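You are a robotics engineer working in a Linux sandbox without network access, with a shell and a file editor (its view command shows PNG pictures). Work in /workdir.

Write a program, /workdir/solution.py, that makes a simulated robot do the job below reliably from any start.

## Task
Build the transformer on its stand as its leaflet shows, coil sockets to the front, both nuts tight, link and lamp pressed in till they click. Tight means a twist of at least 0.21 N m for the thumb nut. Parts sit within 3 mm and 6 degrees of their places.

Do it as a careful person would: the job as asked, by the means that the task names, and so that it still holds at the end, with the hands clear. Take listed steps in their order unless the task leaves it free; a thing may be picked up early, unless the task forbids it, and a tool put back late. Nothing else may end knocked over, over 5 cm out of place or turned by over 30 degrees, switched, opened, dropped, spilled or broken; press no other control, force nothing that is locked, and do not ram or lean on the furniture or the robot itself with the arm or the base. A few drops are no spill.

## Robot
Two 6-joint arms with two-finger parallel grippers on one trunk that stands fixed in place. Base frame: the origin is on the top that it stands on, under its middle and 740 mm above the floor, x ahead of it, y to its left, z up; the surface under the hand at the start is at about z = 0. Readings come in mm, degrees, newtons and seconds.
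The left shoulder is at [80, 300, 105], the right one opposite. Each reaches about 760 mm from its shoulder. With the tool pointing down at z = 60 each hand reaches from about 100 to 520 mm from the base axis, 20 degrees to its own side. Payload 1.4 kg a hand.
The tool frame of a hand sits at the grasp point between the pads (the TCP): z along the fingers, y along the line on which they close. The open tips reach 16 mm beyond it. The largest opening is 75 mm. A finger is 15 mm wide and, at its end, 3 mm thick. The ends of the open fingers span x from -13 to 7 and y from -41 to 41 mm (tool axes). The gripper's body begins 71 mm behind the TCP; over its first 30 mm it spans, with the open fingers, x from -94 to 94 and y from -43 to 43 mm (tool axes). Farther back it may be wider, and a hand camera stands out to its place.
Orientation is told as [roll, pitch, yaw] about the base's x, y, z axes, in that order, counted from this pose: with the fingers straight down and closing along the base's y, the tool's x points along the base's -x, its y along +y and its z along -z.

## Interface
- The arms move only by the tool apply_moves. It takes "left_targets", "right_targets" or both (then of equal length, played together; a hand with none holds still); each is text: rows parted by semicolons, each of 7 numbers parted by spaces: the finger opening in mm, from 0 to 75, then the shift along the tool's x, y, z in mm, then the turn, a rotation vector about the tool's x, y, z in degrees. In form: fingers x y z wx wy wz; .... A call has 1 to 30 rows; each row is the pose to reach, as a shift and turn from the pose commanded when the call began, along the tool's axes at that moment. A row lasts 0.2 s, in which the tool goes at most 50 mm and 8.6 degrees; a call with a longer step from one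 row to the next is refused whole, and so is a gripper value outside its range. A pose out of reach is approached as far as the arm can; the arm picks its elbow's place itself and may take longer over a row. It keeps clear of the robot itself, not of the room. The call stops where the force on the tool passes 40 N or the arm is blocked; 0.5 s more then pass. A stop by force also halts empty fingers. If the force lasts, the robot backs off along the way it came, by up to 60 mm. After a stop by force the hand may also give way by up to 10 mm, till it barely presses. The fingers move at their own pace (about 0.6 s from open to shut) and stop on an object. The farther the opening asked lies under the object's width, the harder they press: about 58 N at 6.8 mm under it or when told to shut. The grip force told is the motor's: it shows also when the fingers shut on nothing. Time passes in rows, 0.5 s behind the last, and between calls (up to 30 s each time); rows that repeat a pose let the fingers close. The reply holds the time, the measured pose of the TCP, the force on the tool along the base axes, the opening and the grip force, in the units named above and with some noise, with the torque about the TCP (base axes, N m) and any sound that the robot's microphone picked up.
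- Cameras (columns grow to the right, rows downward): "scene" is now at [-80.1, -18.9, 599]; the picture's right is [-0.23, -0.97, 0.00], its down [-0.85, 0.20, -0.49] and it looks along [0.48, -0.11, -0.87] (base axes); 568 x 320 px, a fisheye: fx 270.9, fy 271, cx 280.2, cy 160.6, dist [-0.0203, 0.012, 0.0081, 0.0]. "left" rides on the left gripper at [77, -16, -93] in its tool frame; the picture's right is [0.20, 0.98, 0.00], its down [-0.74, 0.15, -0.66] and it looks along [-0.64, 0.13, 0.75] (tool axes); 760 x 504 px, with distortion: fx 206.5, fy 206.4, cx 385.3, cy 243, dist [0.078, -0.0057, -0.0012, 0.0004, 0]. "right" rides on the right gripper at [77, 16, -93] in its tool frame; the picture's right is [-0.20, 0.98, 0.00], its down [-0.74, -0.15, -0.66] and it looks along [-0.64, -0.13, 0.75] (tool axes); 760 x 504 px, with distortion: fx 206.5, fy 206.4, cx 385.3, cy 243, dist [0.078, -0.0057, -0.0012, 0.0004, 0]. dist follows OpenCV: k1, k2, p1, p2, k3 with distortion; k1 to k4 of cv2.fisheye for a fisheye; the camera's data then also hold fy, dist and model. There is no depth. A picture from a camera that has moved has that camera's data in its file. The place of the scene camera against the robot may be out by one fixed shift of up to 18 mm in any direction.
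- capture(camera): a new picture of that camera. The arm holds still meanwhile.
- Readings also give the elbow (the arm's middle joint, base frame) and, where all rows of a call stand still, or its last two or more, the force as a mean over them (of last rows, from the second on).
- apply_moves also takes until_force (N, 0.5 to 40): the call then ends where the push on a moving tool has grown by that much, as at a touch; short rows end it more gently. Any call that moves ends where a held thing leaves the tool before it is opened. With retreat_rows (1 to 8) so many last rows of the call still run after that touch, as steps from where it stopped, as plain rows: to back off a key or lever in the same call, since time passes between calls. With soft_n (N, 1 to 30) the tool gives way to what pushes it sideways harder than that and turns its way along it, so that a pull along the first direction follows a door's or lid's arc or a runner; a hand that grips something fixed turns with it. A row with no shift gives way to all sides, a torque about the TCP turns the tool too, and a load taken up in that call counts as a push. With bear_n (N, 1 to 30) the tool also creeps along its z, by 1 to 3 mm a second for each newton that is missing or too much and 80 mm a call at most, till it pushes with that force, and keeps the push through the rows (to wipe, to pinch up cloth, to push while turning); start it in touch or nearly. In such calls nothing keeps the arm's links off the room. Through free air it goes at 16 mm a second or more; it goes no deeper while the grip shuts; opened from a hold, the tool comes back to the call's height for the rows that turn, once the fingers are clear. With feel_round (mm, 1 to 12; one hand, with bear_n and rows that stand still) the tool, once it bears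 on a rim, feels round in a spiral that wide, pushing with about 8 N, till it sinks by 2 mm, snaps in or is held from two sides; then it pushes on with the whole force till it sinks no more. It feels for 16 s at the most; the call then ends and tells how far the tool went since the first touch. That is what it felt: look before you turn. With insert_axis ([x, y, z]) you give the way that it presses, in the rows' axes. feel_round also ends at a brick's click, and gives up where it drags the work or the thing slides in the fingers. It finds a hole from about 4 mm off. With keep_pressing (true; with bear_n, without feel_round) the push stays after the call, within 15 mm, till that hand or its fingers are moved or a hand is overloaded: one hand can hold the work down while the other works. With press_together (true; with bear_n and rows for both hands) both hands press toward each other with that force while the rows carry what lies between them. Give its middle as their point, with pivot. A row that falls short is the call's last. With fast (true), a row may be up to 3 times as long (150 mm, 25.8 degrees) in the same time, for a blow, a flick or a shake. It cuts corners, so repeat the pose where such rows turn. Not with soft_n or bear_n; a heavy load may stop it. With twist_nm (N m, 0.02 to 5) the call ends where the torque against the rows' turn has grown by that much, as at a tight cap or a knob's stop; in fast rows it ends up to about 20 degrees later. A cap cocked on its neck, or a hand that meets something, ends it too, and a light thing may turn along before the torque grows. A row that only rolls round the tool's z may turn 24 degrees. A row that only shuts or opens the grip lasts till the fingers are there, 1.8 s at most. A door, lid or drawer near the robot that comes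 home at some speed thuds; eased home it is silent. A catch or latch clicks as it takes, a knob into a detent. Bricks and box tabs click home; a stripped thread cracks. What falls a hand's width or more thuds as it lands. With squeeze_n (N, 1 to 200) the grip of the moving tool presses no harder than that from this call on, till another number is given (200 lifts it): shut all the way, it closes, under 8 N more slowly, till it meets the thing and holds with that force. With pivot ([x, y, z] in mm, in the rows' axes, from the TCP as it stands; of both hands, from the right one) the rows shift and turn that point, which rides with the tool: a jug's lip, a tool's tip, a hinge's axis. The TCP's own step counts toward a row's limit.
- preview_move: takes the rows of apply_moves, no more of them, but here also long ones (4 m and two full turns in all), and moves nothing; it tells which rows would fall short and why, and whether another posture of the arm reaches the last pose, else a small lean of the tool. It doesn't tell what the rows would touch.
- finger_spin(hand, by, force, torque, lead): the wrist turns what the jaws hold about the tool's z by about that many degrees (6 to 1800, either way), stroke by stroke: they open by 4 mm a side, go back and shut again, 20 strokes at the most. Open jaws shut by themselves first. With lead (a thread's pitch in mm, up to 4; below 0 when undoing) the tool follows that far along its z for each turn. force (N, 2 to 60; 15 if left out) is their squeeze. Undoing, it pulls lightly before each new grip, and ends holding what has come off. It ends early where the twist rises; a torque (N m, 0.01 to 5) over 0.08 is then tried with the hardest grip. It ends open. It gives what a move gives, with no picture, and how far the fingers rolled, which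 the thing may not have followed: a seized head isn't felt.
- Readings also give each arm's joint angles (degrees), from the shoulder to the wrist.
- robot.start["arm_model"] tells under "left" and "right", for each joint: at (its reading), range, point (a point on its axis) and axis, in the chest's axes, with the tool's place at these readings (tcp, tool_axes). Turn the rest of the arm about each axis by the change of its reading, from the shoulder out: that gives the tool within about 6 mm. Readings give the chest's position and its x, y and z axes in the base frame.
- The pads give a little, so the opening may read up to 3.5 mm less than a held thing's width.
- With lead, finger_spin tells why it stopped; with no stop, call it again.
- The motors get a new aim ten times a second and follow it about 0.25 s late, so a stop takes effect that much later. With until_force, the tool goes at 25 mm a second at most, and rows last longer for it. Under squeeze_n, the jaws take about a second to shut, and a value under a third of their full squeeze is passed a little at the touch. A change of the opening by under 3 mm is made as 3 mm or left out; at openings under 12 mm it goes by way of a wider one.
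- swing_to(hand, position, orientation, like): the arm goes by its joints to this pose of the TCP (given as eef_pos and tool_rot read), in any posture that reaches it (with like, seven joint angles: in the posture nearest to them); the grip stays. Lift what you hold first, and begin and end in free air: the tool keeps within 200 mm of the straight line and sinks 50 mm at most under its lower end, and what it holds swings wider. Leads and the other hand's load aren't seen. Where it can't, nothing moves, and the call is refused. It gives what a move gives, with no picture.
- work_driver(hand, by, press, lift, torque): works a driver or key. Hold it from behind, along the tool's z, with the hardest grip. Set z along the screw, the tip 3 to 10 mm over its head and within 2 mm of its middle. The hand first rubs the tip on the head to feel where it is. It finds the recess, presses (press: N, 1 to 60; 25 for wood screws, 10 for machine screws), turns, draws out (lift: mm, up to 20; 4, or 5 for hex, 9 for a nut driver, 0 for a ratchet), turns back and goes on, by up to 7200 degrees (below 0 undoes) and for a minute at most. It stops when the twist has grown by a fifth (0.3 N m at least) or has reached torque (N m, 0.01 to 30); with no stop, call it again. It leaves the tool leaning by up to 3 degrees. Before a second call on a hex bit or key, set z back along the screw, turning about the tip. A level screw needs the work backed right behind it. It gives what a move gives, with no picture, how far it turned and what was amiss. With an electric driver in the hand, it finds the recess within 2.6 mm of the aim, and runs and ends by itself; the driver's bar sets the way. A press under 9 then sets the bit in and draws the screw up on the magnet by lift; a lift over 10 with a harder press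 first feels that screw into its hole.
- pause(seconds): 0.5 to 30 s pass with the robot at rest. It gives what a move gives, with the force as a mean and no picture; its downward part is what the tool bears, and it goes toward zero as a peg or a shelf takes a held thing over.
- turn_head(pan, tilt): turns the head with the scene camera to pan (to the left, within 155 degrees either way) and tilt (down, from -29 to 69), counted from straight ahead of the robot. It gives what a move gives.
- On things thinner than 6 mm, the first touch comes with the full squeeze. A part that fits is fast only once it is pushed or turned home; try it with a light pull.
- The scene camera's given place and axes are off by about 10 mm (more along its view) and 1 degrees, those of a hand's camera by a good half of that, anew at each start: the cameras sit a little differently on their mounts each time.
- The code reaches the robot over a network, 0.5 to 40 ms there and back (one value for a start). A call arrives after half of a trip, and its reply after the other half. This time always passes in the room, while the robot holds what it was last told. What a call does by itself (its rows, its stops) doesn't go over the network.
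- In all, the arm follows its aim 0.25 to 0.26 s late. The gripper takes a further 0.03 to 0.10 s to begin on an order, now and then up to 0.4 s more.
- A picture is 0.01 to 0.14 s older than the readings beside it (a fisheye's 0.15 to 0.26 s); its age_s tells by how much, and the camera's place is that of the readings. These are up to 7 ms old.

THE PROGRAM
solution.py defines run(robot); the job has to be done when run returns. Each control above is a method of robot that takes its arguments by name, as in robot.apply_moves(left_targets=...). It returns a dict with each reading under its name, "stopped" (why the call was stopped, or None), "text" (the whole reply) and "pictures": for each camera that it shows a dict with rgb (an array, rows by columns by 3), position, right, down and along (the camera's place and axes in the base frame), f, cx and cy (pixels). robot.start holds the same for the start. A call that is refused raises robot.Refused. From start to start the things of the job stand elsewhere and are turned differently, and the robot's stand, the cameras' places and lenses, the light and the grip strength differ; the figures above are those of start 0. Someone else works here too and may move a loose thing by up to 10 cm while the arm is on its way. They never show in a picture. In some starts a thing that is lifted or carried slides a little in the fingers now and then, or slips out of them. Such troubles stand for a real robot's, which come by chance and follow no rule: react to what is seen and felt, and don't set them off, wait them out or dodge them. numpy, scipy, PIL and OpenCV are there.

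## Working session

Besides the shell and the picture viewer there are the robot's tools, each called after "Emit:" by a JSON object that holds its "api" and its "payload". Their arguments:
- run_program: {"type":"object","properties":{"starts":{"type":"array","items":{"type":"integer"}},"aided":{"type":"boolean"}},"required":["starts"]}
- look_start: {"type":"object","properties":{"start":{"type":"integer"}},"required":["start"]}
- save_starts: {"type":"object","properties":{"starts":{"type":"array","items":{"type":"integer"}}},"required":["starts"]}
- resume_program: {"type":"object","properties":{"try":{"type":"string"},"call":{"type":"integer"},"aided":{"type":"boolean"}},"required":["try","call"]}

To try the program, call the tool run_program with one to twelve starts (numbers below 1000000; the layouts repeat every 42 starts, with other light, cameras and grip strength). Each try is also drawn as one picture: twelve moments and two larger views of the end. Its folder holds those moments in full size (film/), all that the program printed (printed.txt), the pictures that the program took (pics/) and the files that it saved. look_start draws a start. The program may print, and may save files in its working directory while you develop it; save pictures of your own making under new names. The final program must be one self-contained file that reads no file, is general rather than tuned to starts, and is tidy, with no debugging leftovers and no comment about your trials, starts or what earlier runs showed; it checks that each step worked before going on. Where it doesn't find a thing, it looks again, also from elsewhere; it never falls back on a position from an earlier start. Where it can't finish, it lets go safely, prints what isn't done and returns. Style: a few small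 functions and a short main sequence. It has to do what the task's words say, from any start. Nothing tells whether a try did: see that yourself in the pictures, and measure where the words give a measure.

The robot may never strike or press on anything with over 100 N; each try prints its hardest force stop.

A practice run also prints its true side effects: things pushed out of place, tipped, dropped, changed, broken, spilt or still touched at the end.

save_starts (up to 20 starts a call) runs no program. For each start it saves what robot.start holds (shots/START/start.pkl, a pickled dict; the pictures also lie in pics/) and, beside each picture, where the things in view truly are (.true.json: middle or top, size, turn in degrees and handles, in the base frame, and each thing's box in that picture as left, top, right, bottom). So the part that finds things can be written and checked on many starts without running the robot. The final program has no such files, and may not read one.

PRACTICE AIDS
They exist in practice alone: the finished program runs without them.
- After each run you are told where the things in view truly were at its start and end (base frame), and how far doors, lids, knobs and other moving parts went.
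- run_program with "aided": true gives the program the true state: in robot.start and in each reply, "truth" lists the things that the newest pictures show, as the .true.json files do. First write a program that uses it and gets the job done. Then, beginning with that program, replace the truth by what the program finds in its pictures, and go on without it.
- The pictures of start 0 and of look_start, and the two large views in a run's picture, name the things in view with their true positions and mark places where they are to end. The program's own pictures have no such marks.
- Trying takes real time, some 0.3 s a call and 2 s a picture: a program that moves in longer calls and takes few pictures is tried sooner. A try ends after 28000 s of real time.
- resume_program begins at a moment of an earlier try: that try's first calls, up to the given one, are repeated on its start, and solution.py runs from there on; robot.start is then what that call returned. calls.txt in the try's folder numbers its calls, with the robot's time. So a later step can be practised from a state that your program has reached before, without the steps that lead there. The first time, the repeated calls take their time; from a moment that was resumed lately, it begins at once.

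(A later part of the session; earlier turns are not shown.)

```bash
cd /workdir && sed -n 1,520p solution.py
```

```text
"""Build the demountable transformer on its stand, guided by the cameras.

Units are mm, degrees, N and s. Poses are 4x4 matrices in a world frame that is tied to the stand.
"""
from collections import namedtuple
from contextlib import suppress
from copy import copy
from itertools import product
from operator import itemgetter

import cv2
import numpy as np
from scipy.optimize import least_squares
from scipy.spatial import ConvexHull
from scipy.spatial.transform import Rotation

inv, norm, first = np.linalg.inv, np.linalg.norm, itemgetter(0)
X, Y, Z = 0, 1, 2
EYE = np.eye(4)
RNG = np.random.default_rng(0)


class Failed(Exception):
    """A step did not work out."""


MISHAPS = Failed, ValueError, cv2.error


# ---------------------------------------------------------------- poses

def pose(position=(0, 0, 0), rotation=np.eye(3)):
    T = np.tile(EYE, np.broadcast_shapes(np.shape(position)[:-1], np.shape(rotation)[:-2]) + (1, 1))
    T[..., :3, :3], T[..., :3, 3] = rotation, position
    return T


def shift(x=0., y=0., z=0.):
    return pose(np.stack(np.broadcast_arrays(x, y, z), -1))


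def turn(axis, degrees):
    angle, i, j = np.radians(degrees), (axis + 1) % 3, (axis + 2) % 3
    T = np.tile(EYE, np.shape(angle) + (1, 1))
    T[..., i, i] = T[..., j, j] = np.cos(angle)
    T[..., j, i], T[..., i, j] = np.sin(angle), -np.sin(angle)
    return T


def twist(v):
    """The pose given by a shift and a rotation vector."""
    v = np.asarray(v, float)
    return pose(v[..., :3], Rotation.from_rotvec(v[..., 3:], degrees=True).as_matrix())


def untwist(T):
    return np.concatenate([T[..., :3, 3], Rotation.from_matrix(T[..., :3, :3]).as_rotvec(degrees=True)], -1)


def apply(T, points):
    return points @ np.swapaxes(T[..., :3, :3], -1, -2) + T[..., None, :3, 3]


def unit(v):
    return v / (norm(v, axis=-1, keepdims=True) + 1e-12)


def apart(A, B):
    """Distance and angle between two poses."""
    d = untwist(inv(A) @ B)
    return norm(d[..., :3], axis=-1), norm(d[..., 3:], axis=-1)


def above(T, height):
    return shift(z=height) @ T


def spread(*sigmas):
    return np.diag(np.square(np.array(sigmas, float)))


# ---------------------------------------------------------------- arm kinematics

DOWN = turn(Y, 180)
SHOULDER = {"right": np.array([60., -300, 105]), "left": np.array([60., 300, 105])}
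MIRRORED = {"right": np.ones(6), "left": np.array([-1, 1, 1, 1, -1, -1])}
LIMITS = np.array([[-148, -88, 24, -88, -88, -118], [173, 118, 175, 88, 88, 118.]])
PARKED = np.array([-60., -10, 85, 78, 0, 0])
LINKS = [(shift(), Z, 1, 0), (shift(20), Y, 1, 0), (shift(z=264), Y, 1, -90),
         (shift(245, 0, 60), Y, 1, -90), (shift(z=-74), X, -1, 0), (shift(), Z, -1, 0)]
TOOL = shift(-44, 0, -166.3) @ DOWN
MASSES = [(1, (0, 0, 132), 1.47), (2, (122, 0, 54), .98), (3, (20, 0, -55), .47),
          (4, (0, 0, -20), .4), (5, (-10, 0, -90), .7)]
# Balls (centre, radius) round the right hand, and capsules (ends, radius) round the trunk and the parked left arm.
HAND_BALLS = np.array([(78, 17, -114, 23), (-44, 0, -140, 34), (-44, 0, -200, 44), (-8, -36, -2, 25), (-8, 36, -2, 25),
                       *product((-80, -10), (-42, 42), [-64], [30])], float)
TRUNK = [((60, -375, 34), (60, -225, 34), 36), ((60, 225, 34), (60, 375, 34), 36), ((46, 0, 0), (-212, 0, 586), 14),
         ((3, 0, 0), (3, 0, 20), 50), ((70, 317, 105), (70, 317, 106), 43), ((70, 317, 105), (47, 277, 365), 32)]


def link_frames(side, q):
    frames = [pose(SHOULDER[side])]
    for j, (offset, axis, sign, zero) in enumerate(LINKS):
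        frames.append(frames[-1] @ offset @ turn(axis, sign * q[..., j] + zero))
    return frames[1:]


def forward(side, q):
    return link_frames(side, q)[-1] @ TOOL


def backward(side, T):
    """Joint angles for tool poses; outside the limits where there are none."""
    wrist = T @ inv(TOOL)
    x, y, z = np.moveaxis(wrist[..., :3, 3] - SHOULDER[side], -1, 0)
    q1 = np.degrees(np.arctan2(y, x))
    M = turn(Z, -q1) @ wrist
    pitch = np.arctan2(M[..., 0, 2], M[..., 2, 2])
    out, up, fore = np.hypot(x, y) - 20 + 74 * np.sin(pitch), z + 74 * np.cos(pitch), np.hypot(245, 60)
    d = np.hypot(out, up)
    q2 = np.arctan2(out, up) - np.arccos(np.clip((264 ** 2 + d * d - fore ** 2) / (2 * 264 * d), -1, 1))
    q3 = np.pi + np.arctan2(60, 245) - np.arccos(np.clip((264 ** 2 + fore ** 2 - d * d) / (2 * 264 * fore), -1, 1))
    q5, q6 = np.arcsin(np.clip(M[..., 1, 2], -1, 1)), -np.arctan2(M[..., 1, 0], M[..., 1, 1])
    return np.stack([q1, *np.degrees([q2, q3, pitch - q2 - q3 + np.pi, q5, q6])], -1)


def distance_to_line(points, a, b):
    span = np.subtract(b, a)
    along = np.clip(((points - a) * span).sum(-1) / (span ** 2).sum(-1), 0, 1)
    return norm(points - a - along[..., None] * span, axis=-1)


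def joint_room(side, q):
    """About how many degrees are left till a joint meets its stop, the hand the robot, or the wrist the first axis."""
    q = q * MIRRORED[side]
    frames = link_frames("right", q)
    balls = np.concatenate([apply(frames[5] @ TOOL, HAND_BALLS[:, :3]), apply(frames[4], np.array([[81., 0, 0]]))], -2)
    shoulder, over, elbow = (apply(frames[1], np.array([[0., 0, z]])) for z in (0, 1, 264))
    capsules = TRUNK + [(shoulder, over, 43), (shoulder, elbow, 32)]
    gaps = [distance_to_line(balls, a, b) - radius for a, b, radius in capsules]
    gap = (np.min(gaps, 0) - np.r_[HAND_BALLS[:, 3], 38]).min(-1)
    ahead = (inv(frames[0]) @ frames[5])[..., X, 3]
    return np.min([np.minimum(q - LIMITS[0], LIMITS[1] - q).min(-1), gap / 2 - 2, ahead - 55], 0)


def joint_torques(side, q, loads):
    """Torques (N m) of forces, each given as (link, point on that link, force)."""
    frames, torques = link_frames(side, q), np.zeros(np.shape(q))
    for link, point, force in loads:
        at = apply(frames[link], np.array([point], float))[..., 0, :]
        for j in range(link + 1):
            axis = LINKS[j][2] * frames[j][..., :3, LINKS[j][1]]
            torques[..., j] += (axis * np.cross(at - frames[j][..., :3, 3], force)).sum(-1) / 1000
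    return torques


def own_weight(side, q):
    return joint_torques(side, q, [(link, point, (0, 0, -9.81 * mass)) for link, point, mass in MASSES])


# ---------------------------------------------------------------- shapes

def pm(half):
    return -half, half


def box(xs, ys, zs):
    return np.array([(x, y, z) for x in xs for y in ys for z in zs], float)


def ring(x, y, radius, z, n=16):
    a = np.arange(n) * 2 * np.pi / n
    return np.c_[x + radius * np.cos(a), y + radius * np.sin(a), np.full(n, z)]


def rod(x, y, *radii_at_heights, n=16):
    return np.vstack([ring(x, y, radius, z, n) for radius, z in radii_at_heights])


def skin(corners, step):
    """Points spread over the surface of a convex solid."""
    points = [corners]
    for a, b, c in corners[ConvexHull(corners).simplices]:
        n = int(2 * max(norm(b - a), norm(c - a), norm(c - b)) / step) + 1
        u, v = np.mgrid[:n + 1, :n + 1].reshape(2, -1) / n
        points.append((a + np.outer(u, b - a) + np.outer(v, c - a))[u + v < 1.001])
    points = np.vstack(points)
    return points[np.unique(np.round(points / step), axis=0, return_index=True)[1]]


class Shape:
    """Convex solids, each (colour, corners[, edge radius]), and the rims of holes in upward and downward faces."""

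    def __init__(self, solids, holes=(), holes_below=()):
        self.solids = [(s[0], s[1]) for s in solids]
        self.corners = np.vstack([s[1] for s in solids])
        self.middle = (self.corners.min(0) + self.corners.max(0)) / 2
        self.reach = norm(self.corners - self.middle, axis=1).max()
        self.colours = list(dict.fromkeys(s[0] for s in solids))
        self.skins = [skin(s[1], max(3, self.reach / 12)) for s in solids]
        hulls = [ConvexHull(s[1]) for s in solids]
        planes = [np.unique(h.equations.round(5), axis=0) for h in hulls]
        self.planes, self.first = np.vstack(planes), np.cumsum([0] + [len(p) for p in planes[:-1]])
        lines = [(a, b, facing, facing, 0) for rims, facing in ((holes, EYE[Z, :3]), (holes_below, -EYE[Z, :3]))
                 for rim in rims for a, b in zip(rim, np.roll(rim, 1, 0))]
        for hull, solid in zip(hulls, solids):
            normals = hull.equations[:, :3]
            lines += [(*hull.points[np.delete(hull.simplices[f], k)], normals[f], normals[g], sum(solid[2:]))
                      for f, others in enumerate(hull.neighbors) for k, g in enumerate(others)
                      if g > f and normals[f] @ normals[g] < .9995]
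        self.sample_edges(lines)

    def sample_edges(self, lines, step=2.5):
        rows = []
        for a, b, left, right, radius in lines:
            length = norm(b - a)
            n = max(1, round(length / step))
            rows += [np.r_[a + t * (b - a), unit(b - a), left, right, radius, length / n]
                     for t in (np.arange(n) + .5) / n if min(t, 1 - t) * length >= radius]
        rows = np.array(rows)
        P, left, right = rows[:, :3], rows[:, 6:9], rows[:, 9:12]
        filled = sum((self.depth(P + .2 * (u * left + v * right)) < 0) * 1 for u in pm(1) for v in pm(1))
        rows = rows[np.where((left * right).sum(1) < .3, filled % 2 == 1, self.depth(P + .2 * (left + right)) > 0)]
        self.points, self.along, self.left, self.right, self.radius, self.length = np.split(rows, [3, 6, 9, 12, 13], 1)
        self.sharp = abs((self.left * self.right).sum(1) - .875) > .12499

    def depth(self, points):
        """About the distance from the shape, below zero inside it."""
        return np.maximum.reduceat(points @ self.planes[:, :3].T + self.planes[:, 3], self.first, axis=-1).min(-1)

    def hides(self, eye, points):
        e, p = (v @ self.planes[:, :3].T + self.planes[:, 3] + .15 for v in (eye, points))
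        t = e / np.where(e == p, 1e-9, e - p)
        enter = np.maximum.reduceat(np.where(e > 0, np.where(p > 0, 2, t), 0), self.first, axis=1)
        leave = np.minimum.reduceat(np.where((e <= 0) & (p > 0), t, 1), self.first, axis=1)
        return (enter < leave).any(1)

    def outline(self, eye):
        """Indices and places of the edge samples that show from the eye."""
        sight = eye - self.points
        a, b = (self.left * sight).sum(1) > 0, (self.right * sight).sum(1) > 0
        k = np.flatnonzero((a != b) | (a & self.sharp))
        k = k[~self.hides(eye, self.points[k])]
        outward, grazing = self.left[k] + self.right[k], unit(np.cross(self.along[k], sight[k]))
        grazing *= np.sign((grazing * outward).sum(1, keepdims=True))
        return k, self.points[k] + self.radius[k] * (np.where((a != b)[k, None], grazing, unit(outward)) - outward)


PLATE_TOP, POST_Y, POST_TOP, LEG_Y, SOCKET_X, SOCKET_TOP = 15, 76, 133.5, 35, -35, 24
MIRROR = None  # the colour of a face that only shows its surroundings
PINS = [(MIRROR, rod(0, y, (1, 0), (2, 3), (2, 15), n=8)) for y in pm(9.5)]
STAND = Shape([("green", box(pm(62), pm(95), (0, PLATE_TOP)), 2)]
              + [("steel", rod(0, y, (4, PLATE_TOP), (4, POST_TOP))) for y in pm(POST_Y)]
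              + [("green", box((11.5 * s, 15.5 * s), pm(30), (PLATE_TOP, 20.5)), .7) for s in pm(1)]
              + [("green", box(pm(9.5), (46.5 * s, 50.5 * s), (PLATE_TOP, 20.5)), .7) for s in pm(1)]
              + [("green", box((59 * s, 84.4 * s), (58 * t, 82.6 * t), (0, 1.2))) for s in pm(1) for t in pm(1)])
CORE = Shape([("iron", box(pm(10), pm(45), (0, 20)))]
             + [("iron", box(pm(10), (25 * s, 45 * s), (0, 70))) for s in pm(1)])
YOKE = Shape([("iron", box(pm(10), pm(45), (0, 20)))])
BAR = Shape([("steel", box(pm(12), pm(90), (10, 12))), (MIRROR, box(pm(12), pm(90), (0, 10)))],
            [ring(0, y, 4.8, 12) for y in pm(POST_Y)])
NUT = Shape([("brass", rod(0, 0, (15, 5), (15, 15), n=32)), ("brass", rod(0, 0, (9, 0), (9, 5), n=24))],
            [ring(0, 0, 4.1, 15, 12)], [ring(0, 0, 4.1, 0, 12)])
LINK = Shape([("yellow", box(pm(6), pm(15), (15, 36)), 1.5)] + PINS)
LAMP = Shape([("white", box(pm(8), pm(15), (13.2, 31.5)), 1), ("brass", rod(0, 0, (5.4, 31.5), (5.4, 38), n=12)),
              (MIRROR, rod(0, 0, (4.8, 40.4), (6, 43), (5.8, 45.7), (4.3, 48.2), (1.5, 49.8), n=12))] + PINS)
HOLDER = Shape([("beech", box(pm(22), pm(56), (0, 20)))], [ring(0, a + b, 2.7, 20, 8) for a in pm(31) for b in pm(9.5)])


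def coil_shape(colour):
    return Shape([(colour, box(pm(24), pm(24), (44, 46))), ("copper", box(pm(20.3), pm(20.3), (2, 44))),
                  (colour, box((-45, -24), pm(19), (0, SOCKET_TOP))), (colour, box(pm(24), pm(24), (0, 2)))],
                 [box(pm(10.5), pm(10.5), [46])[[0, 1, 3, 2]]]
                 + [ring(SOCKET_X, y, 2.25, SOCKET_TOP, 8) for y in pm(9.5)])


FINGER = np.vstack([box((-5.5, 6.5), (0, 3), [16]), box((-20, 7.5), (0, 5.5), [0]),
                    box((-90, 8), (0, 22), [-48]), box((-97, 8), (2, 23), [-62])])
PALM = [box((-100, 12), pm(43), (-100, -62)), rod(-44, 0, (33, -100), (33, -130), (45, -150), (45, -200)),
        box((10, 94), pm(33), (-130, -76))]
FINGER_SHAPE = Shape([("iron", FINGER + [0, -1, 0]), ("iron", FINGER + [1, 2, 1])])
FINGER_SKIN = np.array([p for p in skin(FINGER, 3) if p[Z] > -25] + [p for p in skin(FINGER, 7) if p[Z] <= -25])
PALM_SKIN = np.vstack([skin(corners, 11) for corners in PALM])
WRIST_SKIN = apply(turn(Y, 90), skin(rod(0, 0, (36, 30), (36, 97), n=12), 16))


def hand_points(opening):
    finger = FINGER_SKIN + [0, opening / 2, 0]
    return np.vstack([finger, finger * [1, -1, 1], PALM_SKIN])


def with_wrist(points, tools, q):
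    """Where points of the tool's frame and those of the wrist's motor are, for tool poses and their joint angles."""
    wrists = tools @ inv(TOOL) @ turn(Z, q[..., 5])
    return np.concatenate([apply(np.float32(T), np.float32(p)) for T, p in ((tools, points), (wrists, WRIST_SKIN))], -2)


# ---------------------------------------------------------------- pictures and edge fitting

def sample(image, uv):
    n = uv.size // 2
    grid = np.pad(np.float32(uv).reshape(n, 2), ((0, 256 - n % 256), (0, 0))).reshape(-1, 256, 2)
    found = cv2.remap(image, grid, None, cv2.INTER_CUBIC, borderMode=cv2.BORDER_REPLICATE)
    return found.reshape(-1, 3)[:n].reshape(uv.shape[:-1] + (3,))


def given_pose(picture):
    axes = np.transpose([picture[axis] for axis in ("right", "down", "along")])
    return pose(picture["position"], Rotation.from_matrix(axes).as_matrix())


OPPONENT = np.array([[.58, .58, .58], [1.06, -1.06, 0], [.61, .61, -1.22]], np.float32).T


class View:
    """A picture, its camera's pose, and what rides in front of that camera as (shape, pose in the camera's frame)."""

    def __init__(self, picture, camera, riders=(), joints=None):
        self.picture, self.pose, self.joints, self.riders = picture, camera, joints, []
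        self.table, self.ruled_out, self.located, self.grip_seen = None, [], False, False
        self.image = cv2.GaussianBlur(picture["rgb"].astype(np.float32), (0, 0), .6) @ OPPONENT
        self.open = np.ones(self.image.shape[:2], np.uint8)
        for shape, T in riders:
            self.add_rider(shape, T)

    def add_rider(self, shape, T):
        self.riders.append((shape, T))
        for points in shape.skins:
            uv, seen = self.project(apply(T, points))
            if seen.any():
                outline = cv2.convexHull(uv.clip(-2000, 2000).astype(np.int32))
                cv2.polylines(cv2.fillConvexPoly(self.open, outline, 0), [outline], True, 0, 7)

    def colours(self, uv):
        return (sample(self.image, uv) @ inv(OPPONENT)).clip(0)

    def project(self, points):
        """Pixels of points in the camera's frame, and whether they lie in the picture."""
        x, y, z = np.moveaxis(points, -1, 0)
        p, r = self.picture, np.hypot(x, y) + 1e-9
        d = p["dist"]
        if p["model"] == "fisheye":
            t = np.arctan2(r, z)
            u, v = np.array([x, y]) * t * np.polyval([d[3], d[2], d[1], d[0], 1], t * t) / r
        else:
            x, y = np.array([x, y]) / np.maximum(z, r / 3)
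            s = x * x + y * y
            k = np.polyval([d[4], d[1], d[0], 1], s)
            u, v = x * k + 2 * d[2] * x * y + d[3] * (s + 2 * x * x), y * k + d[2] * (s + 2 * y * y) + 2 * d[3] * x * y
        uv = np.stack([p["f"] * u + p["cx"], p["fy"] * v + p["cy"]], -1)
        return uv, (z > .45 * r) & (uv > 4).all(-1) & (uv < np.array(self.open.shape[::-1]) - 5).all(-1)

    def shows(self, points):
        """Pixels of points in the camera's frame, and whether they lie in the picture and beside the riders."""
        uv, seen = self.project(points)
        seen[seen] = self.open[tuple(uv[seen].astype(int).T[::-1])] > 0
        return uv, seen

    def hidden(self, points, others):
        """Which points (camera frame) lie behind the riders or behind other (shape, world pose) pairs."""
        hidden = np.zeros(len(points), bool)
        for shape, T in self.riders + [(shape, inv(self.pose) @ T) for shape, T in others]:
            near = ~hidden & (norm(np.cross(unit(points), apply(T, shape.middle[None])), axis=1) < shape.reach)
            if near.any():
                hidden[near] = shape.hides(inv(T)[:3, 3], apply(inv(T), points[near]))
        return hidden

    def clearness(self, points, others):
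        """How well the picture shows points on the bench, from 0 to 1."""
        local = apply(inv(self.pose), points)
        nearness = np.minimum(1, 200 ** 2 * self.pose[Z, 3] / norm(local, axis=1) ** 3)
        return nearness * (self.shows(local)[1] & ~self.hidden(local, others))

    def edges(self, shape, T, others):
        """The edge samples in sight: points on the shape, pixels, directions across the edge, weights."""
        M = inv(self.pose) @ T
        k, points = shape.outline(inv(M)[:3, 3])
        uv, seen = self.project(apply(M, points))
        seen[seen] = ~self.hidden(apply(M, points[seen]), others)
        k, points, uv = k[seen], points[seen], uv[seen]
        along = self.project(apply(M, points + shape.along[k] * shape.length[k]))[0] - uv
        return points, uv, unit(along)[:, ::-1] * [-1, 1], np.minimum(norm(along, axis=1) / 3, 1)

    def nearest_edges(self, uv, across, reach):
        """How far off the nearest clear edge in the picture lies, and how clear it is."""
        steps, n = np.arange(-reach - 1, reach + 1.01, .5), np.arange(len(uv))
        beside = np.arange(-1, 2)[:, None] * (across[:, None, None, ::-1] * [-1, 1])
        profile = sample(self.image, uv[:, None, None] + steps[:, None, None] * across[:, None, None] + beside).mean(2)
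        slope = norm(profile[:, 2:] - profile[:, :-2], axis=2)
        inner = slope[:, 1:-1]
        peak = (inner >= slope[:, :-2]) & (inner > slope[:, 2:])
        score = peak * inner / (inner + 20) * np.exp(-.5 * (steps[2:-2] / (.6 * reach)) ** 2)
        i = score.argmax(1)
        a, b, c = slope[n, i], slope[n, i + 1], slope[n, i + 2]
        offset = steps[i + 2] + .25 * (a - c) / np.minimum(a - 2 * b + c, -1e-6)
        return np.clip(offset, -reach, reach), (score[n, i] > 0) * b * b / (b * b + 100)


def sightings(views, group, T, others):
    """(view, points in the group's frame, pixels, across, weights) for a rigid group of (shape, pose) at pose T."""
    for view in views:
        found = [view.edges(shape, T @ G, [(s, T @ H) for s, H in group if H is not G] + list(others))
                 for shape, G in group]
        points = np.vstack([apply(G, f[0]) for (_, G), f in zip(group, found)])
        if len(points) > 5:
            yield (view, points, *(np.concatenate([f[i] for f in found]) for i in (1, 2, 3)))


class Fit:
    """A group's pose, drawn from a guess onto the edges in the pictures, and the share of its outline found there."""

    def __init__(self, views, group, guess, prior, covariance, others=(), reaches=(5, 3, 2, 2)):
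        self.pose, self.share, self.support, self.information = guess, 0., 0., np.zeros((6, 6))
        for reach in reaches:
            seen = list(sightings(views, group, self.pose, others))
            if seen:
                self.step(seen, reach, prior, inv(covariance))

    def step(self, seen, reach, prior, stiffness):
        nudges, rows = self.pose @ twist(np.eye(6) * .05), []
        for view, points, uv, across, weights in seen:
            offset, clear = view.nearest_edges(uv, across, reach)
            moved = view.project(apply(inv(view.pose) @ nudges, points))[0] - uv
            rows.append(np.c_[(moved * across).sum(-1).T / .05, -offset, clear * weights, weights])
        J, (miss, clear, weights) = np.vstack(rows)[:, :6], np.vstack(rows)[:, 6:].T
        change, off = np.zeros(6), untwist(inv(prior) @ self.pose)
        for i in range(6):
            w = clear / (1 + ((miss + J @ change) / max(.4, reach * .5 * .7 ** i)) ** 2) ** 2
            self.information = J.T @ (J * w[:, None])
            change = -np.linalg.solve(self.information + stiffness, J.T @ (w * miss) + stiffness @ off)
        self.pose = self.pose @ twist(change)
        self.support = (clear * (abs(miss + J @ change) < .8)).sum()
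        self.share = self.support / weights.sum()


def promising(view, group, centre, covariance, others, count, samples):
    """Of many random poses about the centre, those that lay the outline best on edges."""
    for _, points, uv, across, weights in sightings([view], group, centre, others):
        k = slice(None, None, 1 + len(points) // 400)
        poses = centre @ twist(RNG.multivariate_normal(np.zeros(6), covariance, samples))
        pixels = view.project(apply(inv(view.pose) @ poses, points[k]))[0]
        doubt = np.median(norm(pixels - uv[k], axis=-1))
        if doubt > 1.5:
            gap = min(3., doubt / 8 + .7)
            soft = cv2.GaussianBlur(view.image, (0, 0), gap)
            slope = norm(sample(soft, pixels + gap * across[k]) - sample(soft, pixels - gap * across[k]), axis=-1)
            return list(poses[np.argsort(-(slope / (slope + 25)) @ weights[k])[:count]])
    return []


def align(view, group, prior, covariance, others=(), rounds=1):
    """Fit a group whose pose is known only roughly. Further rounds try out what the best fit leaves loose."""
    fits, centre, doubt = [Fit([view], group, prior, prior, covariance, others)], prior, covariance
    reaches = (12, 8, 5, 3, 2, 2)[3 - rounds:]
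    for _ in range(rounds):
        guesses = promising(view, group, centre, doubt, others, 1 + rounds, 200 + 300 * rounds ** 2)
        fits += [Fit([view], group, guess, prior, covariance, others, reaches) for guess in guesses]
        best = max(fits, key=lambda fit: fit.share)
        centre, doubt = best.pose, inv(best.information / (8 * best.support + 1) + inv(covariance))
    return max(fits, key=lambda fit: fit.share)


# ---------------------------------------------------------------- finding things by colour and outline

# Mean and spread of brightness, red against green and blue against green: logarithms, relative to the bench top.
COLOURS = {"bench": (-.08, -.003, .012, .2, .024, .04), "side bench": (0, -.11, .21, .2, .022, .03),
           "sheen": (-.35, -.09, .19, .3, .03, .05), "iron": (-.95, -.035, .06, .27, .05, .08),
           "green": (-.7, -.22, .11, .25, .04, .05),
           "steel": (.05, -.06, .14, .35, .025, .035), "white": (.2, -.065, .145, .3, .026, .036),
           "red": (-.9, 1.05, 0, .3, .25, .17), "blue": (-.75, -.42, .72, .3, .15, .18),
           "copper": (-1.05, .65, -.55, .25, .13, .2), "brass": (-.55, .15, -.62, .28, .05, .16),
           "yellow": (-.35, .17, -1.25, .25, .05, .3), "beech": (-.22, .155, -.18, .25, .04, .06)}
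UPRIGHT, UPSIDE_DOWN = [shift()], [turn(Y, 180)]
ON_FACE, ON_END = [turn(Y, 90), turn(Y, -90)], [turn(X, 90), turn(X, -90)]
SURE = .35


def bench_colour(view):
    """The colour of the bench top, the commonest brownish one in front of the robot."""
    grid = np.mgrid[120:480:6, -300:300:6, :1].reshape(3, -1).T
    uv, seen = view.shows(apply(inv(view.pose), grid))
    r, g, b = view.colours(uv[seen]).T
    brown = (r > 1.25 * b) & (r > 1.03 * g) & (r < 1.35 * g)
    return np.median([r[brown], g[brown], b[brown]], 1)


def colour_misfits(view, uv):
    rgb = view.colours(uv)
    logs, glare = np.log((rgb + 8) / (view.table + 8)), ((rgb.min(-1, keepdims=True) - 145) / 70).clip(0, 1)
    features = np.stack([logs.mean(-1), logs[..., 0] - logs[..., 1], logs[..., 2] - logs[..., 1]], -1)
    features = np.float32(features + glare * (COLOURS["white"][:3] - features))
    misfit = {name: 3 * np.log1p((((features - np.float32(c[:3])) / np.float32(c[3:])) ** 2).sum(-1) / 3)
              for name, c in COLOURS.items()}
    misfit["iron"] = np.minimum(misfit["iron"], misfit.pop("sheen") + 1)
    return {name: values + 99 * (name in view.ruled_out) for name, values in misfit.items()}


def colour_scores(view, uv, colours):
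    """From -1 to 1: how much the pixels look like each of the colours."""
    misfit = colour_misfits(view, uv)
    ground, best = np.minimum(misfit["bench"], misfit["side bench"]), np.min(list(misfit.values()), 0)
    scores = [0 * best if c is MIRROR else np.minimum((ground - misfit[c]) / 1.5, 1.5 - (misfit[c] - best) / 2)
              for c in colours]
    return np.stack(scores, -1).clip(-1, 1)


def likeness(views, shape, T, others):
    """How well the pictures' colours agree with a shape at pose T, and its share in sight. Lit faces count most."""
    painted = [(shape.colours.index(c), skin) for (c, _), skin in zip(shape.solids, shape.skins) if c is not MIRROR]
    points = np.vstack([skin + .8 * unit(skin.mean(0) - skin) for _, skin in painted])
    colour = np.concatenate([[c] * len(skin) for c, skin in painted])
    weights = np.where(shape.depth(points + 2 * T[Z, :3]) > 0, 1, .3)
    sums, counts, total = np.zeros(len(shape.colours)), np.zeros(len(shape.colours)), 1e-9
    for view in views:
        M = inv(view.pose) @ T
        eye = inv(M)[:3, 3]
        k = np.flatnonzero(~shape.hides(eye, points + 2 * unit(eye - points)))
        uv, seen = view.shows(apply(M, points[k]))
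        seen[seen] = ~view.hidden(apply(M, points[k[seen]]), others)
        total, k = total + weights[k].sum(), k[seen]
```

```bash
cd /workdir && sed -n 520,1000p solution.py
```

```text
        total, k = total + weights[k].sum(), k[seen]
        if len(k):
            scores = colour_scores(view, uv[seen], shape.colours)[np.arange(len(k)), colour[k]]
            np.add.at(sums, colour[k], weights[k] * scores)
            np.add.at(counts, colour[k], weights[k])
    worst = (sums / (counts + 1e-9))[counts > 3].min(initial=1)
    return sums.sum() / (counts.sum() + 1e-9) * np.clip(worst + 1.2, .2, 1), counts.sum() / total


def standing_out(views, shape, T, others):
    """The share of the top round a resting shape that differs from it in colour."""
    corners = apply(T, shape.corners)
    outline = cv2.convexHull(np.float32(corners[:, None, :2] + ring(0, 0, 9, 0)[:, :2]).reshape(-1, 2))[:, 0]
    around = np.vstack([np.linspace(a, b, int(norm(b - a) / 4) + 1) for a, b in zip(outline, np.roll(outline, 1, 0))])
    alike = [[False]]
    for view in views:
        local = apply(inv(view.pose), np.c_[around, np.full(len(around), corners[:, Z].min())])
        uv, seen = view.shows(local)
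        seen &= ~view.hidden(local, others + [(shape, T)])
        alike.append(colour_scores(view, uv[seen], shape.colours[:1])[:, 0] > .5)
    return 1 - np.concatenate(alike).mean()


def rating(views, shape, fit, others):
    agreement, in_sight = likeness(views, shape, fit.pose, others)
    return fit.share * agreement * min(1, in_sight / .4) * standing_out(views, shape, fit.pose, others) ** 2


class Chart:
    """A level grid over the bench on which pictures and shapes are projected."""

    def __init__(self, centre, half, step, height):
        n = np.int32(np.broadcast_to(half, 2) / step)
        self.origin, self.step, self.height = centre[:2] - n * step, step, height
        cells = np.moveaxis(np.mgrid[:2 * n[0] + 1, :2 * n[1] + 1, :1][..., 0], 0, -1)
        self.points = cells * step + np.r_[self.origin, height]

    def draw(self, image, eye, corners, value):
        sight = corners - eye
        cast = eye + sight * ((eye[Z] - self.height) / np.maximum(-sight[:, Z], 5))[:, None]
        outline = cv2.convexHull(np.int32((cast[:, 1::-1] - self.origin[::-1]) / self.step * 8))
        cv2.fillConvexPoly(image, outline, value, shift=3)

    def covered(self, view, things):
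        mask = np.zeros(self.points.shape[:2], np.uint8)
        for shape, T in things:
            for _, corners in shape.solids:
                self.draw(mask, view.pose[:3, 3], apply(T, corners), 1)
        return cv2.dilate(mask, np.ones((3, 3))) > 0

    def scores(self, view, colours, others):
        """Colour scores, zero where the view is blocked or known things account for it."""
        uv, seen = view.shows(apply(inv(view.pose), self.points))
        scores = colour_scores(view, uv, colours) * seen[..., None]
        for shape, T in others:
            mask = self.covered(view, [(shape, T)])
            if mask.any():
                theirs = colour_scores(view, uv[mask], shape.colours).max(-1, keepdims=True)
                scores[mask] = (scores[mask] - theirs.clip(0)).clip(0) * (theirs < 0)
                seen &= ~mask | (scores.max(-1) > 0)
        return scores.astype(np.float32), seen

    def stencil(self, eye, shape, T):
        """One layer for each of the shape's colours, with a negative border."""
        labels = np.zeros(self.points.shape[:2], np.uint8)
        for colour, corners in sorted(shape.solids, key=lambda s: -norm(apply(T, s[1]).mean(0) - eye)):
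            self.draw(labels, eye, apply(T, corners), shape.colours.index(colour) + 1)
        layers = np.float32(labels[..., None] == np.arange(1, len(shape.colours) + 1))
        return np.dstack([layers, -np.float32((cv2.dilate(labels, np.ones((5, 5))) > 0) & (labels == 0))])


def resting(shape, rest, floor=0.):
    """The shape in that attitude, centred over the origin and standing on the floor."""
    corners = apply(rest, shape.corners)
    return shift(*-(corners.min(0) + corners.max(0))[:2] / 2, floor - corners[:, Z].min()) @ rest


def blobs(views, shape, rest, others, centre, half, level):
    """The likeliest places of a shape, by its colours as seen from straight above."""
    step = max(2.5, shape.reach / 20)
    chart = Chart(centre, half, step, apply(rest, shape.solids[0][1])[:, Z].max())
    total, weight = 0, 1e-7
    for view in views:
        scores, seen = chart.scores(view, shape.colours, others)
        near = (seen * view.pose[Z, 3] / norm(chart.points - view.pose[:3, 3], axis=-1) ** 3)[..., None]
        total, weight = total + near * scores, weight + near
    small = Chart(np.zeros(2), shape.reach + 3 * step, step, chart.height)
    stencils = [small.stencil(np.array([0, 0, 1e5]), shape, turn(Z, yaw) @ rest) for yaw in range(0, 360, 10)]
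    n = len(small.points) // 2
    scores = np.pad(with_border(total / weight * level[cells_of(chart.points)][..., None]), ((n, n), (n, n), (0, 0)))
    heat = np.max([cv2.matchTemplate(scores, s, cv2.TM_CCORR) / s.clip(0).sum() for s in stencils], 0)
    peaks = np.argwhere((heat >= cv2.dilate(heat, np.ones((n | 1, n | 1)))) & (heat > max(.03, .3 * heat.max())))
    return [chart.points[i, j] for i, j in sorted(peaks, key=lambda p: -heat[tuple(p)])[:8]]


def with_border(scores):
    """Adds the layer that meets a stencil's border."""
    return np.float32(np.dstack([scores, scores[..., 0].clip(0)]))


def best_views(views, point, others, count=3):
    around = point + box(pm(15), pm(15), (0, 10))

    def worth(view):
        local = apply(inv(view.pose), around)
        return (view.shows(local)[1] & ~view.hidden(local, others)).mean() * view.pose[Z, 3] / norm(local[0]) ** 2
    return [view for view in sorted(views, key=worth, reverse=True)[:count] if worth(view) > 0]


def match(views, shape, rest, others, spot, yaws):
    """The best poses of a resting shape near a spot, by the colours under its stencil."""
    step, slack = max(1.5, shape.reach / 30), 12
    half = 1.5 * shape.reach + 5 * step
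    inner, outer = Chart(spot, half, step, spot[Z]), Chart(spot, half + slack * step, step, spot[Z])
    poses = shift(*spot[:2]) @ turn(Z, yaws) @ rest
    total = 0
    for view in views:
        scores = with_border(outer.scores(view, shape.colours, others)[0])
        stencils = (inner.stencil(view.pose[:3, 3], shape, T) for T in poses)
        total += np.array([cv2.matchTemplate(scores, stencil, cv2.TM_CCORR) for stencil in stencils])
    best, found = total.max((1, 2)), []
    for k in np.argsort(-best):
        distinct = all(abs((yaws[k] - yaws[j] + 180) % 360 - 180) > 40 for j, _ in found)
        if distinct and best[k] > max(0, .75 * best.max()):
            cell = np.array(np.unravel_index(total[k].argmax(), total[k].shape))
            found.append((k, shift(*outer.origin - inner.origin + cell * step) @ poses[k]))
    return [T for _, T in found[:4]]


def level_spread(T, slide, spin, rise=1., lean=.7):
    """Covariance, in its own frame, of a thing that may slide and spin on a level top."""
    R = np.kron(np.eye(2), T[:3, :3])
    return R.T @ spread(slide, slide, rise, lean, lean, spin) @ R


def ruling_out(view, colour):
    view = copy(view)
    view.ruled_out = [colour]
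    return view


def search(views, shape, rests, others, centre, half, ground, yaws=np.arange(0, 360, 6), rise=1., lean=.7):
    """(rating, pose) of a shape's best match in the area, where the ground has the height that its rest asks for."""
    def level(rest):
        return abs(ground.ravel() - apply(rest, shape.corners)[:, Z].min()) < 7

    def examine(views, rest, spot):
        near, found = best_views(views, spot, others), []
        for guess in match(near, shape, rest, others, spot, yaws) if near and level(rest)[cells_of(spot)] else []:
            doubt = level_spread(guess, 8, 10, rise, lean)
            fit = Fit(near, [(shape, EYE)], guess, guess, doubt, others, (8, 5, 3, 2, 2))
            if level(rest)[cells_of(apply(fit.pose, np.vstack(shape.skins)))].mean() > .7:
                found.append((rating(near, shape, fit, others), fit.pose))
        return found

    found, readings = [(0., None)], [views]
    if shape.colours[0] in ("iron", "steel", "white"):
        readings.append([ruling_out(view, "side bench") for view in views])
    for views, rest in product(readings, rests):
        for spot in blobs(views, shape, rest, others, centre, half, level(rest)):
            found += examine(views, rest, spot)
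            if max(map(first, found)) > SURE:
                rivals = [rival for other in rests if other is not rest for rival in examine(views, other, spot)]
                return max(found + rivals, key=first)
    return max(found, key=first)


def onto_green(view, stand, covariance):
    """The camera pose, within the given doubt, that lays the stand's plate best on the green in the picture."""
    pixels = np.moveaxis(np.indices(view.open.shape)[::-1], 0, -1)
    green = colour_scores(view, pixels, ["green"] * 3) * view.open[..., None]
    grid = np.mgrid[-84:85:7, -119:120:7, :1].reshape(3, -1).T + [0, 0, PLATE_TOP]
    depth = STAND.depth(grid - [0, 0, 1])
    points, sign = apply(stand, grid[abs(depth - 6) > 6]), np.where(depth < 0, 1, -1)[abs(depth - 6) > 6]
    mean, doubt = np.zeros(6), 2 * covariance
    for _ in range(10):
        tries = RNG.multivariate_normal(mean, doubt, 400)
        uv, seen = view.project(apply(inv(view.pose @ twist(tries)), points))
        score = (sample(np.float32(green), uv)[..., 0] * seen) @ sign - (tries @ inv(covariance) * tries).sum(1)
        best = tries[np.argsort(-score)[:40]]
        mean, doubt = best.mean(0), .8 * np.cov(best.T) + .2 * doubt
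    return view.pose @ twist(mean)


# ---------------------------------------------------------------- obstacles

MAP_ORIGIN, MAP_SIZE = np.array([-250, -900]), (1050, 1800)


def cells_of(points):
    i, j = (np.int32(points[..., k] - MAP_ORIGIN[k] + .5).clip(0, MAP_SIZE[k] - 1) for k in (X, Y))
    return i * MAP_SIZE[Y] + j


def disc(width):
    return cv2.getStructuringElement(cv2.MORPH_ELLIPSE, (int(width) | 1,) * 2)


def raised(ground, solids):
    """A copy of a height map with convex solids standing on it."""
    top = ground.copy()
    for corners in sorted(solids, key=lambda c: c[:, Z].max()):
        outline = cv2.convexHull(np.int32((corners[:, 1::-1] - MAP_ORIGIN[::-1]) * 8))
        cv2.fillConvexPoly(top, outline, float(corners[:, Z].max()), shift=3)
    return np.maximum(top, ground)


def robot_ground(bases):
    """Heights of the feet of the robot's arms and mast, given where each arm's base frame truly lies."""
    solids = [apply(base, corners + SHOULDER[side] * [1, 1, 0]) for side, base in bases.items()
              for corners in (box(pm(33), pm(97), (0, 8)), rod(0, 0, (44, 0), (44, 50)))]
    return raised(np.zeros(MAP_SIZE, np.float32), solids + [apply(bases["right"], rod(25, 0, (50, 0), (50, 50)))])


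def clutter(views, things):
    """Maps of the places where the pictures show something unknown, and of those where they show the bare bench."""
    chart = Chart(MAP_ORIGIN + np.array(MAP_SIZE) / 2, np.array(MAP_SIZE) / 2, 2.5, 1)
    bare, seen = 0, 0
    for view in views:
        uv, shown = view.shows(apply(inv(view.pose), chart.points))
        shown &= ~chart.covered(view, things) & (norm(chart.points - view.pose[:3, 3], axis=-1) < 3 * view.pose[Z, 3])
        bench = np.zeros(shown.shape, np.uint8)
        bench[shown] = colour_scores(view, uv[shown], ["iron", "white", "green", "red", "blue", "beech"]).max(-1) < 0
        bare, seen = bare + np.int32(cv2.morphologyEx(bench, cv2.MORPH_OPEN, disc(3))), seen + shown
    maps = (seen > 0) & (bare <= seen / 4), bare > seen / 2
    return [cv2.resize(np.uint8(m), MAP_SIZE[::-1], interpolation=cv2.INTER_NEAREST) for m in maps]


def boards(cluttered, bare, stand):
    """Heights of the big things. Whatever isn't bare bench behind the stand is taken for a board that leans back."""
    behind = np.arange(MAP_SIZE[X])[:, None] + MAP_ORIGIN[X] - stand[X, 3]
    solid = cv2.morphologyEx(cluttered | ((bare == 0) & (behind > 195)), cv2.MORPH_CLOSE, disc(7))
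    flat = cv2.morphologyEx(solid * (behind <= 150), cv2.MORPH_OPEN, np.ones((80, 80)))
    leaning = cv2.morphologyEx(solid * (behind > 150), cv2.MORPH_OPEN, np.ones((41, 61)))
    return np.float32(flat * 40 + (np.cumsum(leaning, 0) * 2.8).clip(0, 280))


class Terrain:
    """Height maps of the obstacles, grown by a few margins, each with a penalty for breaking it."""
    MARGINS = (1.5, .8, 1000), (4, 1.2, 30), (9, 6, 8), (18, 15, 2)

    def __init__(self, ground, things, litter):
        self.top = raised(ground, [apply(T, corners) for shape, T in things for _, corners in shape.solids])
        self.layers = [(np.float32(litter).ravel() * 16, 20)]
        for wide, high, cost in self.MARGINS:
            grown = cv2.dilate(self.top, disc(2 * wide))
            self.layers.append(((grown + np.where(grown > 2, high, 1)).ravel(), cost))

    def penalty(self, points):
        """For each set of points, the sum of the penalties that it earns."""
        cells = cells_of(points)
        return sum(cost * (points[..., Z] < heights[cells]).any(-1) for heights, cost in self.layers)


# ---------------------------------------------------------------- an arm and its camera

class Calibration:
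    """Where the hand truly is for given joint readings, learned from pictures of the stand.

    Its numbers: the base's displacement (6), joint offsets (6), the camera's displacement on its mount (6), sag (6).
    """
    MEAN = np.r_[np.zeros(18), 0, .05, .05, .5, .5, 0]
    SIGMA = np.r_[20, 20, 5, .8, .8, 1.5, .6, .6, .6, 2.5, 2.5, 2.5,
                  5.5, 5.5, 5.5, .5, .5, .5, .001, .05, .1, .25, .25, .001]
    NOISE = spread(.3, .3, .3, .08, .08, .08)

    def __init__(self, side, mount):
        self.side, self.given_mount, self.sightings = side, mount, []
        self.numbers, self.covariance = self.MEAN, spread(*self.SIGMA)

    def base(self, numbers):
        return pose(SHOULDER[self.side]) @ twist(numbers[:6]) @ pose(-SHOULDER[self.side])

    def bend(self, q, numbers):
        return numbers[6:12] + numbers[18:] * own_weight(self.side, q)

    def mount(self):
        return self.given_mount @ twist(self.numbers[12:18])

    def tool(self, q, numbers=None):
        numbers = self.numbers if numbers is None else numbers
        return self.base(numbers) @ forward(self.side, q + self.bend(q, numbers))

    def camera(self, q, numbers=None):
        numbers = self.numbers if numbers is None else numbers
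        return self.tool(q, numbers) @ self.given_mount @ twist(numbers[12:18])

    def joints(self, T):
        q = backward(self.side, inv(self.base(self.numbers)) @ T)
        return q - self.bend(q - self.bend(q, self.numbers), self.numbers)

    def doubt(self, q):
        """Covariance of the camera's pose."""
        back = inv(self.camera(q))
        J = np.stack([untwist(back @ self.camera(q, self.numbers + step)) / .01 for step in .01 * np.eye(24)], -1)
        return J @ self.covariance @ np.swapaxes(J, -1, -2) + self.NOISE

    def learn(self, q, camera, information):
        weight = np.linalg.cholesky(inv(inv(information + 1e-4 * np.eye(6)) + self.NOISE)).T
        self.sightings.append((q, inv(camera), weight))
        qs, backs, weights = (np.array(column) for column in zip(*self.sightings))

        def misses(numbers):
            miss = (weights @ untwist(backs @ self.camera(qs, numbers))[..., None]).ravel()
            return np.r_[miss / (1 + (miss / 3) ** 2) ** .25, (numbers - self.MEAN) / self.SIGMA]
        solved = least_squares(misses, self.numbers, x_scale=self.SIGMA, max_nfev=12)
        self.numbers, self.covariance = solved.x, inv(solved.jac.T @ solved.jac)


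FRICTION_LAG = np.array([.2, .4, .33, .25, .28, .27])
GEAR_PLAY = np.array([.14, 0, 0, 0, 0, 0])
SOFTNESS = np.array([.68, .68, .68, 5.7, 5.7, 5.7])
OPEN = 75.
PALM_SHAPE = Shape([("iron", box((-100, 12), pm(62), (-100, -60)))])


class Arm:
    """Moves by joint angles. The joints trail their command, so it leads them by friction, load and a learned sag."""

    def __init__(self, robot, side, snaps):
        self.robot, self.side, self.snaps = robot, side, snaps
        self.q, self.way, self.sag, self.fix = np.zeros(6), np.zeros(6), np.zeros(6), EYE
        self.opening = self.last_opening = OPEN
        self.held = self.grip = self.grip_doubt = self.plan = None
        self.load, self.lever, self.troubles = np.zeros(3), np.zeros(3), []
        self.read(robot.start)
        self.aim, self.command = self.q, forward(side, self.q)
        self.model = Calibration(side, inv(self.command) @ given_pose(robot.start["pictures"][side]))

    def read(self, reply):
        rotation = Rotation.from_euler("xyz", reply[self.side + "_tool_rot"], degrees=True).as_matrix()
        self.measured = pose(reply[self.side + "_eef_pos"], rotation) @ DOWN
        exact = backward(self.side, self.measured)
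        told = (np.delete(reply[self.side + "_joint angles"], 2) - [0, 0, 0, 0, 90, 0]) * MIRRORED[self.side]
        motors = exact if abs(exact - told).max() < 5 else told
        dragged = self.q.clip(motors - GEAR_PLAY, motors + GEAR_PLAY)
        self.q = np.where(abs(motors - self.q) > 1, motors - GEAR_PLAY * self.way, dragged)
        self.width, self.reply = reply[self.side + "_width"], reply
        if "snap" in reply.get("text", "").partition("heard")[2]:
            self.snaps.append(reply["clock"])

    def tool(self):
        return self.fix @ self.model.tool(self.q)

    def joints(self, T):
        return self.model.joints(inv(self.fix) @ T)

    def lead(self, q):
        return self.sag + (FRICTION_LAG + GEAR_PLAY) * self.way + self.give(q, self.load, self.lever)

    def give(self, q, force, point=np.zeros(3)):
        """How far the command must lie beyond the joints for the hand to exert a force at that point of the tool."""
        return SOFTNESS * joint_torques(self.side, q, [(5, apply(TOOL, point[None])[0], force)])

    def send(self, aims, **options):
        """Command these poses of the motors' tool frame, with more between them where a step is too long for a row."""
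        rows = []
        for a, b in zip([self.command, *aims], aims):
            far, turned = apart(a, b)
            rows += list(a @ twist(np.linspace(0, untwist(inv(a) @ b), int(max(far / 48, turned / 8.4)) + 2)[1:]))
        for part in np.array_split(rows, -(-len(rows) // 30)):
            steps = untwist(inv(self.command) @ part)
            text = ";".join(" ".join(f"{v:.3f}" for v in (self.opening, *step)) for step in steps)
            self.read(self.robot.apply_moves(**{self.side + "_targets": text}, **options))
            self.command, stopped = self.measured if self.reply["stopped"] else part[-1], self.reply["stopped"]
            if not stopped and "as far as the arm can" in self.reply["text"]:
                self.start_over("out of reach")
            if stopped:
                raise Failed(f"the {self.side} arm was stopped: {stopped}")

    def start_over(self, trouble):
        """Give the robot a new command where the hand is, since it is not known how much of the last one it took."""
        for height in (0, 10, 25, 50):
            with suppress(self.robot.Refused):
                goal, angles = above(self.measured, height), list(self.reply[self.side + "_tool_rot"])
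                self.read(self.robot.swing_to(hand=self.side, position=goal[:3, 3].tolist(), orientation=angles))
                self.command = self.measured if self.reply["stopped"] else goal
                break
        raise Failed(f"the {self.side} arm's move is {trouble}")

    def go(self, path, free=True, fade=False, **options):
        """Run through joint angles, a row each. In free air, what is left of the error is learned."""
        moving = np.ptp(np.vstack([self.aim, path]), axis=0) > .04
        rows = []
        for q in path:
            self.way, self.aim = moving * np.where(abs(q - self.aim) > .004, np.sign(q - self.aim), self.way), q
            self.sag = self.sag * (1 - .1 * fade)
            rows.append(q + self.lead(q))
        self.send(forward(self.side, np.array(rows)), **options)
        if free and abs(self.aim - self.q).max() > 4:
            self.start_over("blocked")
        if free:
            self.sag, self.aim = self.sag + .8 * (self.aim - self.q), self.q

    def fingers(self, opening, squeeze=200):
        self.last_opening, self.opening = self.opening or self.last_opening, opening
        self.send(self.command[None], squeeze_n=squeeze)

    def bear(self, load):
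        """Change, by and by, the force that the hand is to exert."""
        self.load = load
        before, after = backward(self.side, self.command), self.aim + self.lead(self.aim)
        self.send(forward(self.side, np.linspace(before, after, int(abs(after - before).max() / 2) + 2)[1:]))

    def relax(self):
        """Stop pushing, turning and carrying."""
        self.aim, self.way = self.q, np.zeros(6)
        self.bear(np.zeros(3))

    def line(self, goal, step=6.):
        """Rows along the straight way to a tool pose."""
        start = self.fix @ self.model.tool(self.aim)
        far, turned = apart(start, goal)
        shares = np.linspace(0, 1, int(max(far / step, turned / 4)) + 2)[1:]
        return self.joints(start @ twist(np.outer(shares, untwist(inv(start) @ goal))))

    def settle(self, goal, play=1., points=np.array([[0, 0, 10.]])):
        """Steer onto a tool pose until these points of the tool's frame are within play of their places."""
        for k in range(10):
            self.go(self.line(goal))
            miss = apply(self.tool(), points) - apply(goal, points)
            if norm(miss * [1, 1, .5], axis=1).max() < play * (1 + k / 10):
                break
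            if k and norm(miss, axis=1).max() > 6:
                raise Failed(f"something is in the {self.side} hand's way")

    def rise(self, height):
        """Go straight up, as far as the joints let it."""
        path = self.line(above(self.tool(), height), 8)
        path = path[np.cumprod(joint_room(self.side, path) > min(1.5, joint_room(self.side, self.aim) - .1)) > 0]
        if len(path):
            self.go(path)

    def holds(self):
        return self.plan.hold.matches(self.width)

    def paced(self, corners, speed=30.):
        """Rows along straight lines in joint space, which start and end gently."""
        legs = [np.linspace(a, b, 20, endpoint=False) for a, b in zip([self.aim, *corners], corners)]
        fine = np.vstack([*legs, corners[-1]])
        tools = forward(self.side, fine)
        far, turned = apart(tools[:-1], tools[1:])
        turned = np.maximum(turned, abs(np.diff(fine, axis=0)).max(1))
        length = np.r_[0, np.cumsum(np.maximum(far / speed, turned / 6) + 1e-9)]
        n = int(length[-1]) + 3
        steps = np.minimum(np.minimum(np.arange(1, n + 1), np.arange(n, 0, -1)), 2.5)
        at = np.cumsum(steps) / steps.sum() * length[-1]
        return np.stack([np.interp(at, length, column) for column in fine.T], 1)

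    def camera(self):
        return self.tool() @ self.model.mount()

    def capture(self):
        return View(self.robot.capture(camera=self.side)["pictures"][self.side], self.camera(), self.riders(), self.q)

    def locate(self, view, fixed, others, doubt, rounds):
        """Tell from the fixed things in a picture where the camera was. Returns whether that worked."""
        fit = align(view, [(shape, inv(view.pose) @ T) for shape, T in fixed], view.pose, doubt, others, rounds)
        if fit.share < (.54 if rounds == 3 else .42) or fit.support < 60 * rounds:
            return False
        view.pose = view.pose @ inv(fit.pose) @ view.pose
        if not self.held:
            self.model.learn(view.joints, view.pose, fit.information / 2)
        self.fix = view.pose @ inv(self.model.camera(view.joints))
        return True

    def calibrate(self, views, stand):
        """Go over the first pictures again, now that all of them tell roughly where each was taken."""
        for _ in range(2):
            for view in views:
                view.pose = self.model.camera(view.joints)
            self.model.sightings = []
            views = [view for view in views if self.locate(view, [(STAND, stand)], [], spread(5, 5, 5, 1, 1, 1), 2)]
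        for view in views:
            view.pose = self.model.camera(view.joints)
        self.fix = EYE
        return views

    def riders(self):
        hand = inv(self.model.mount())
        fingers = [(FINGER_SHAPE, hand @ np.diag([1, s, 1, 1]) @ shift(y=self.width / 2)) for s in pm(1)]
```

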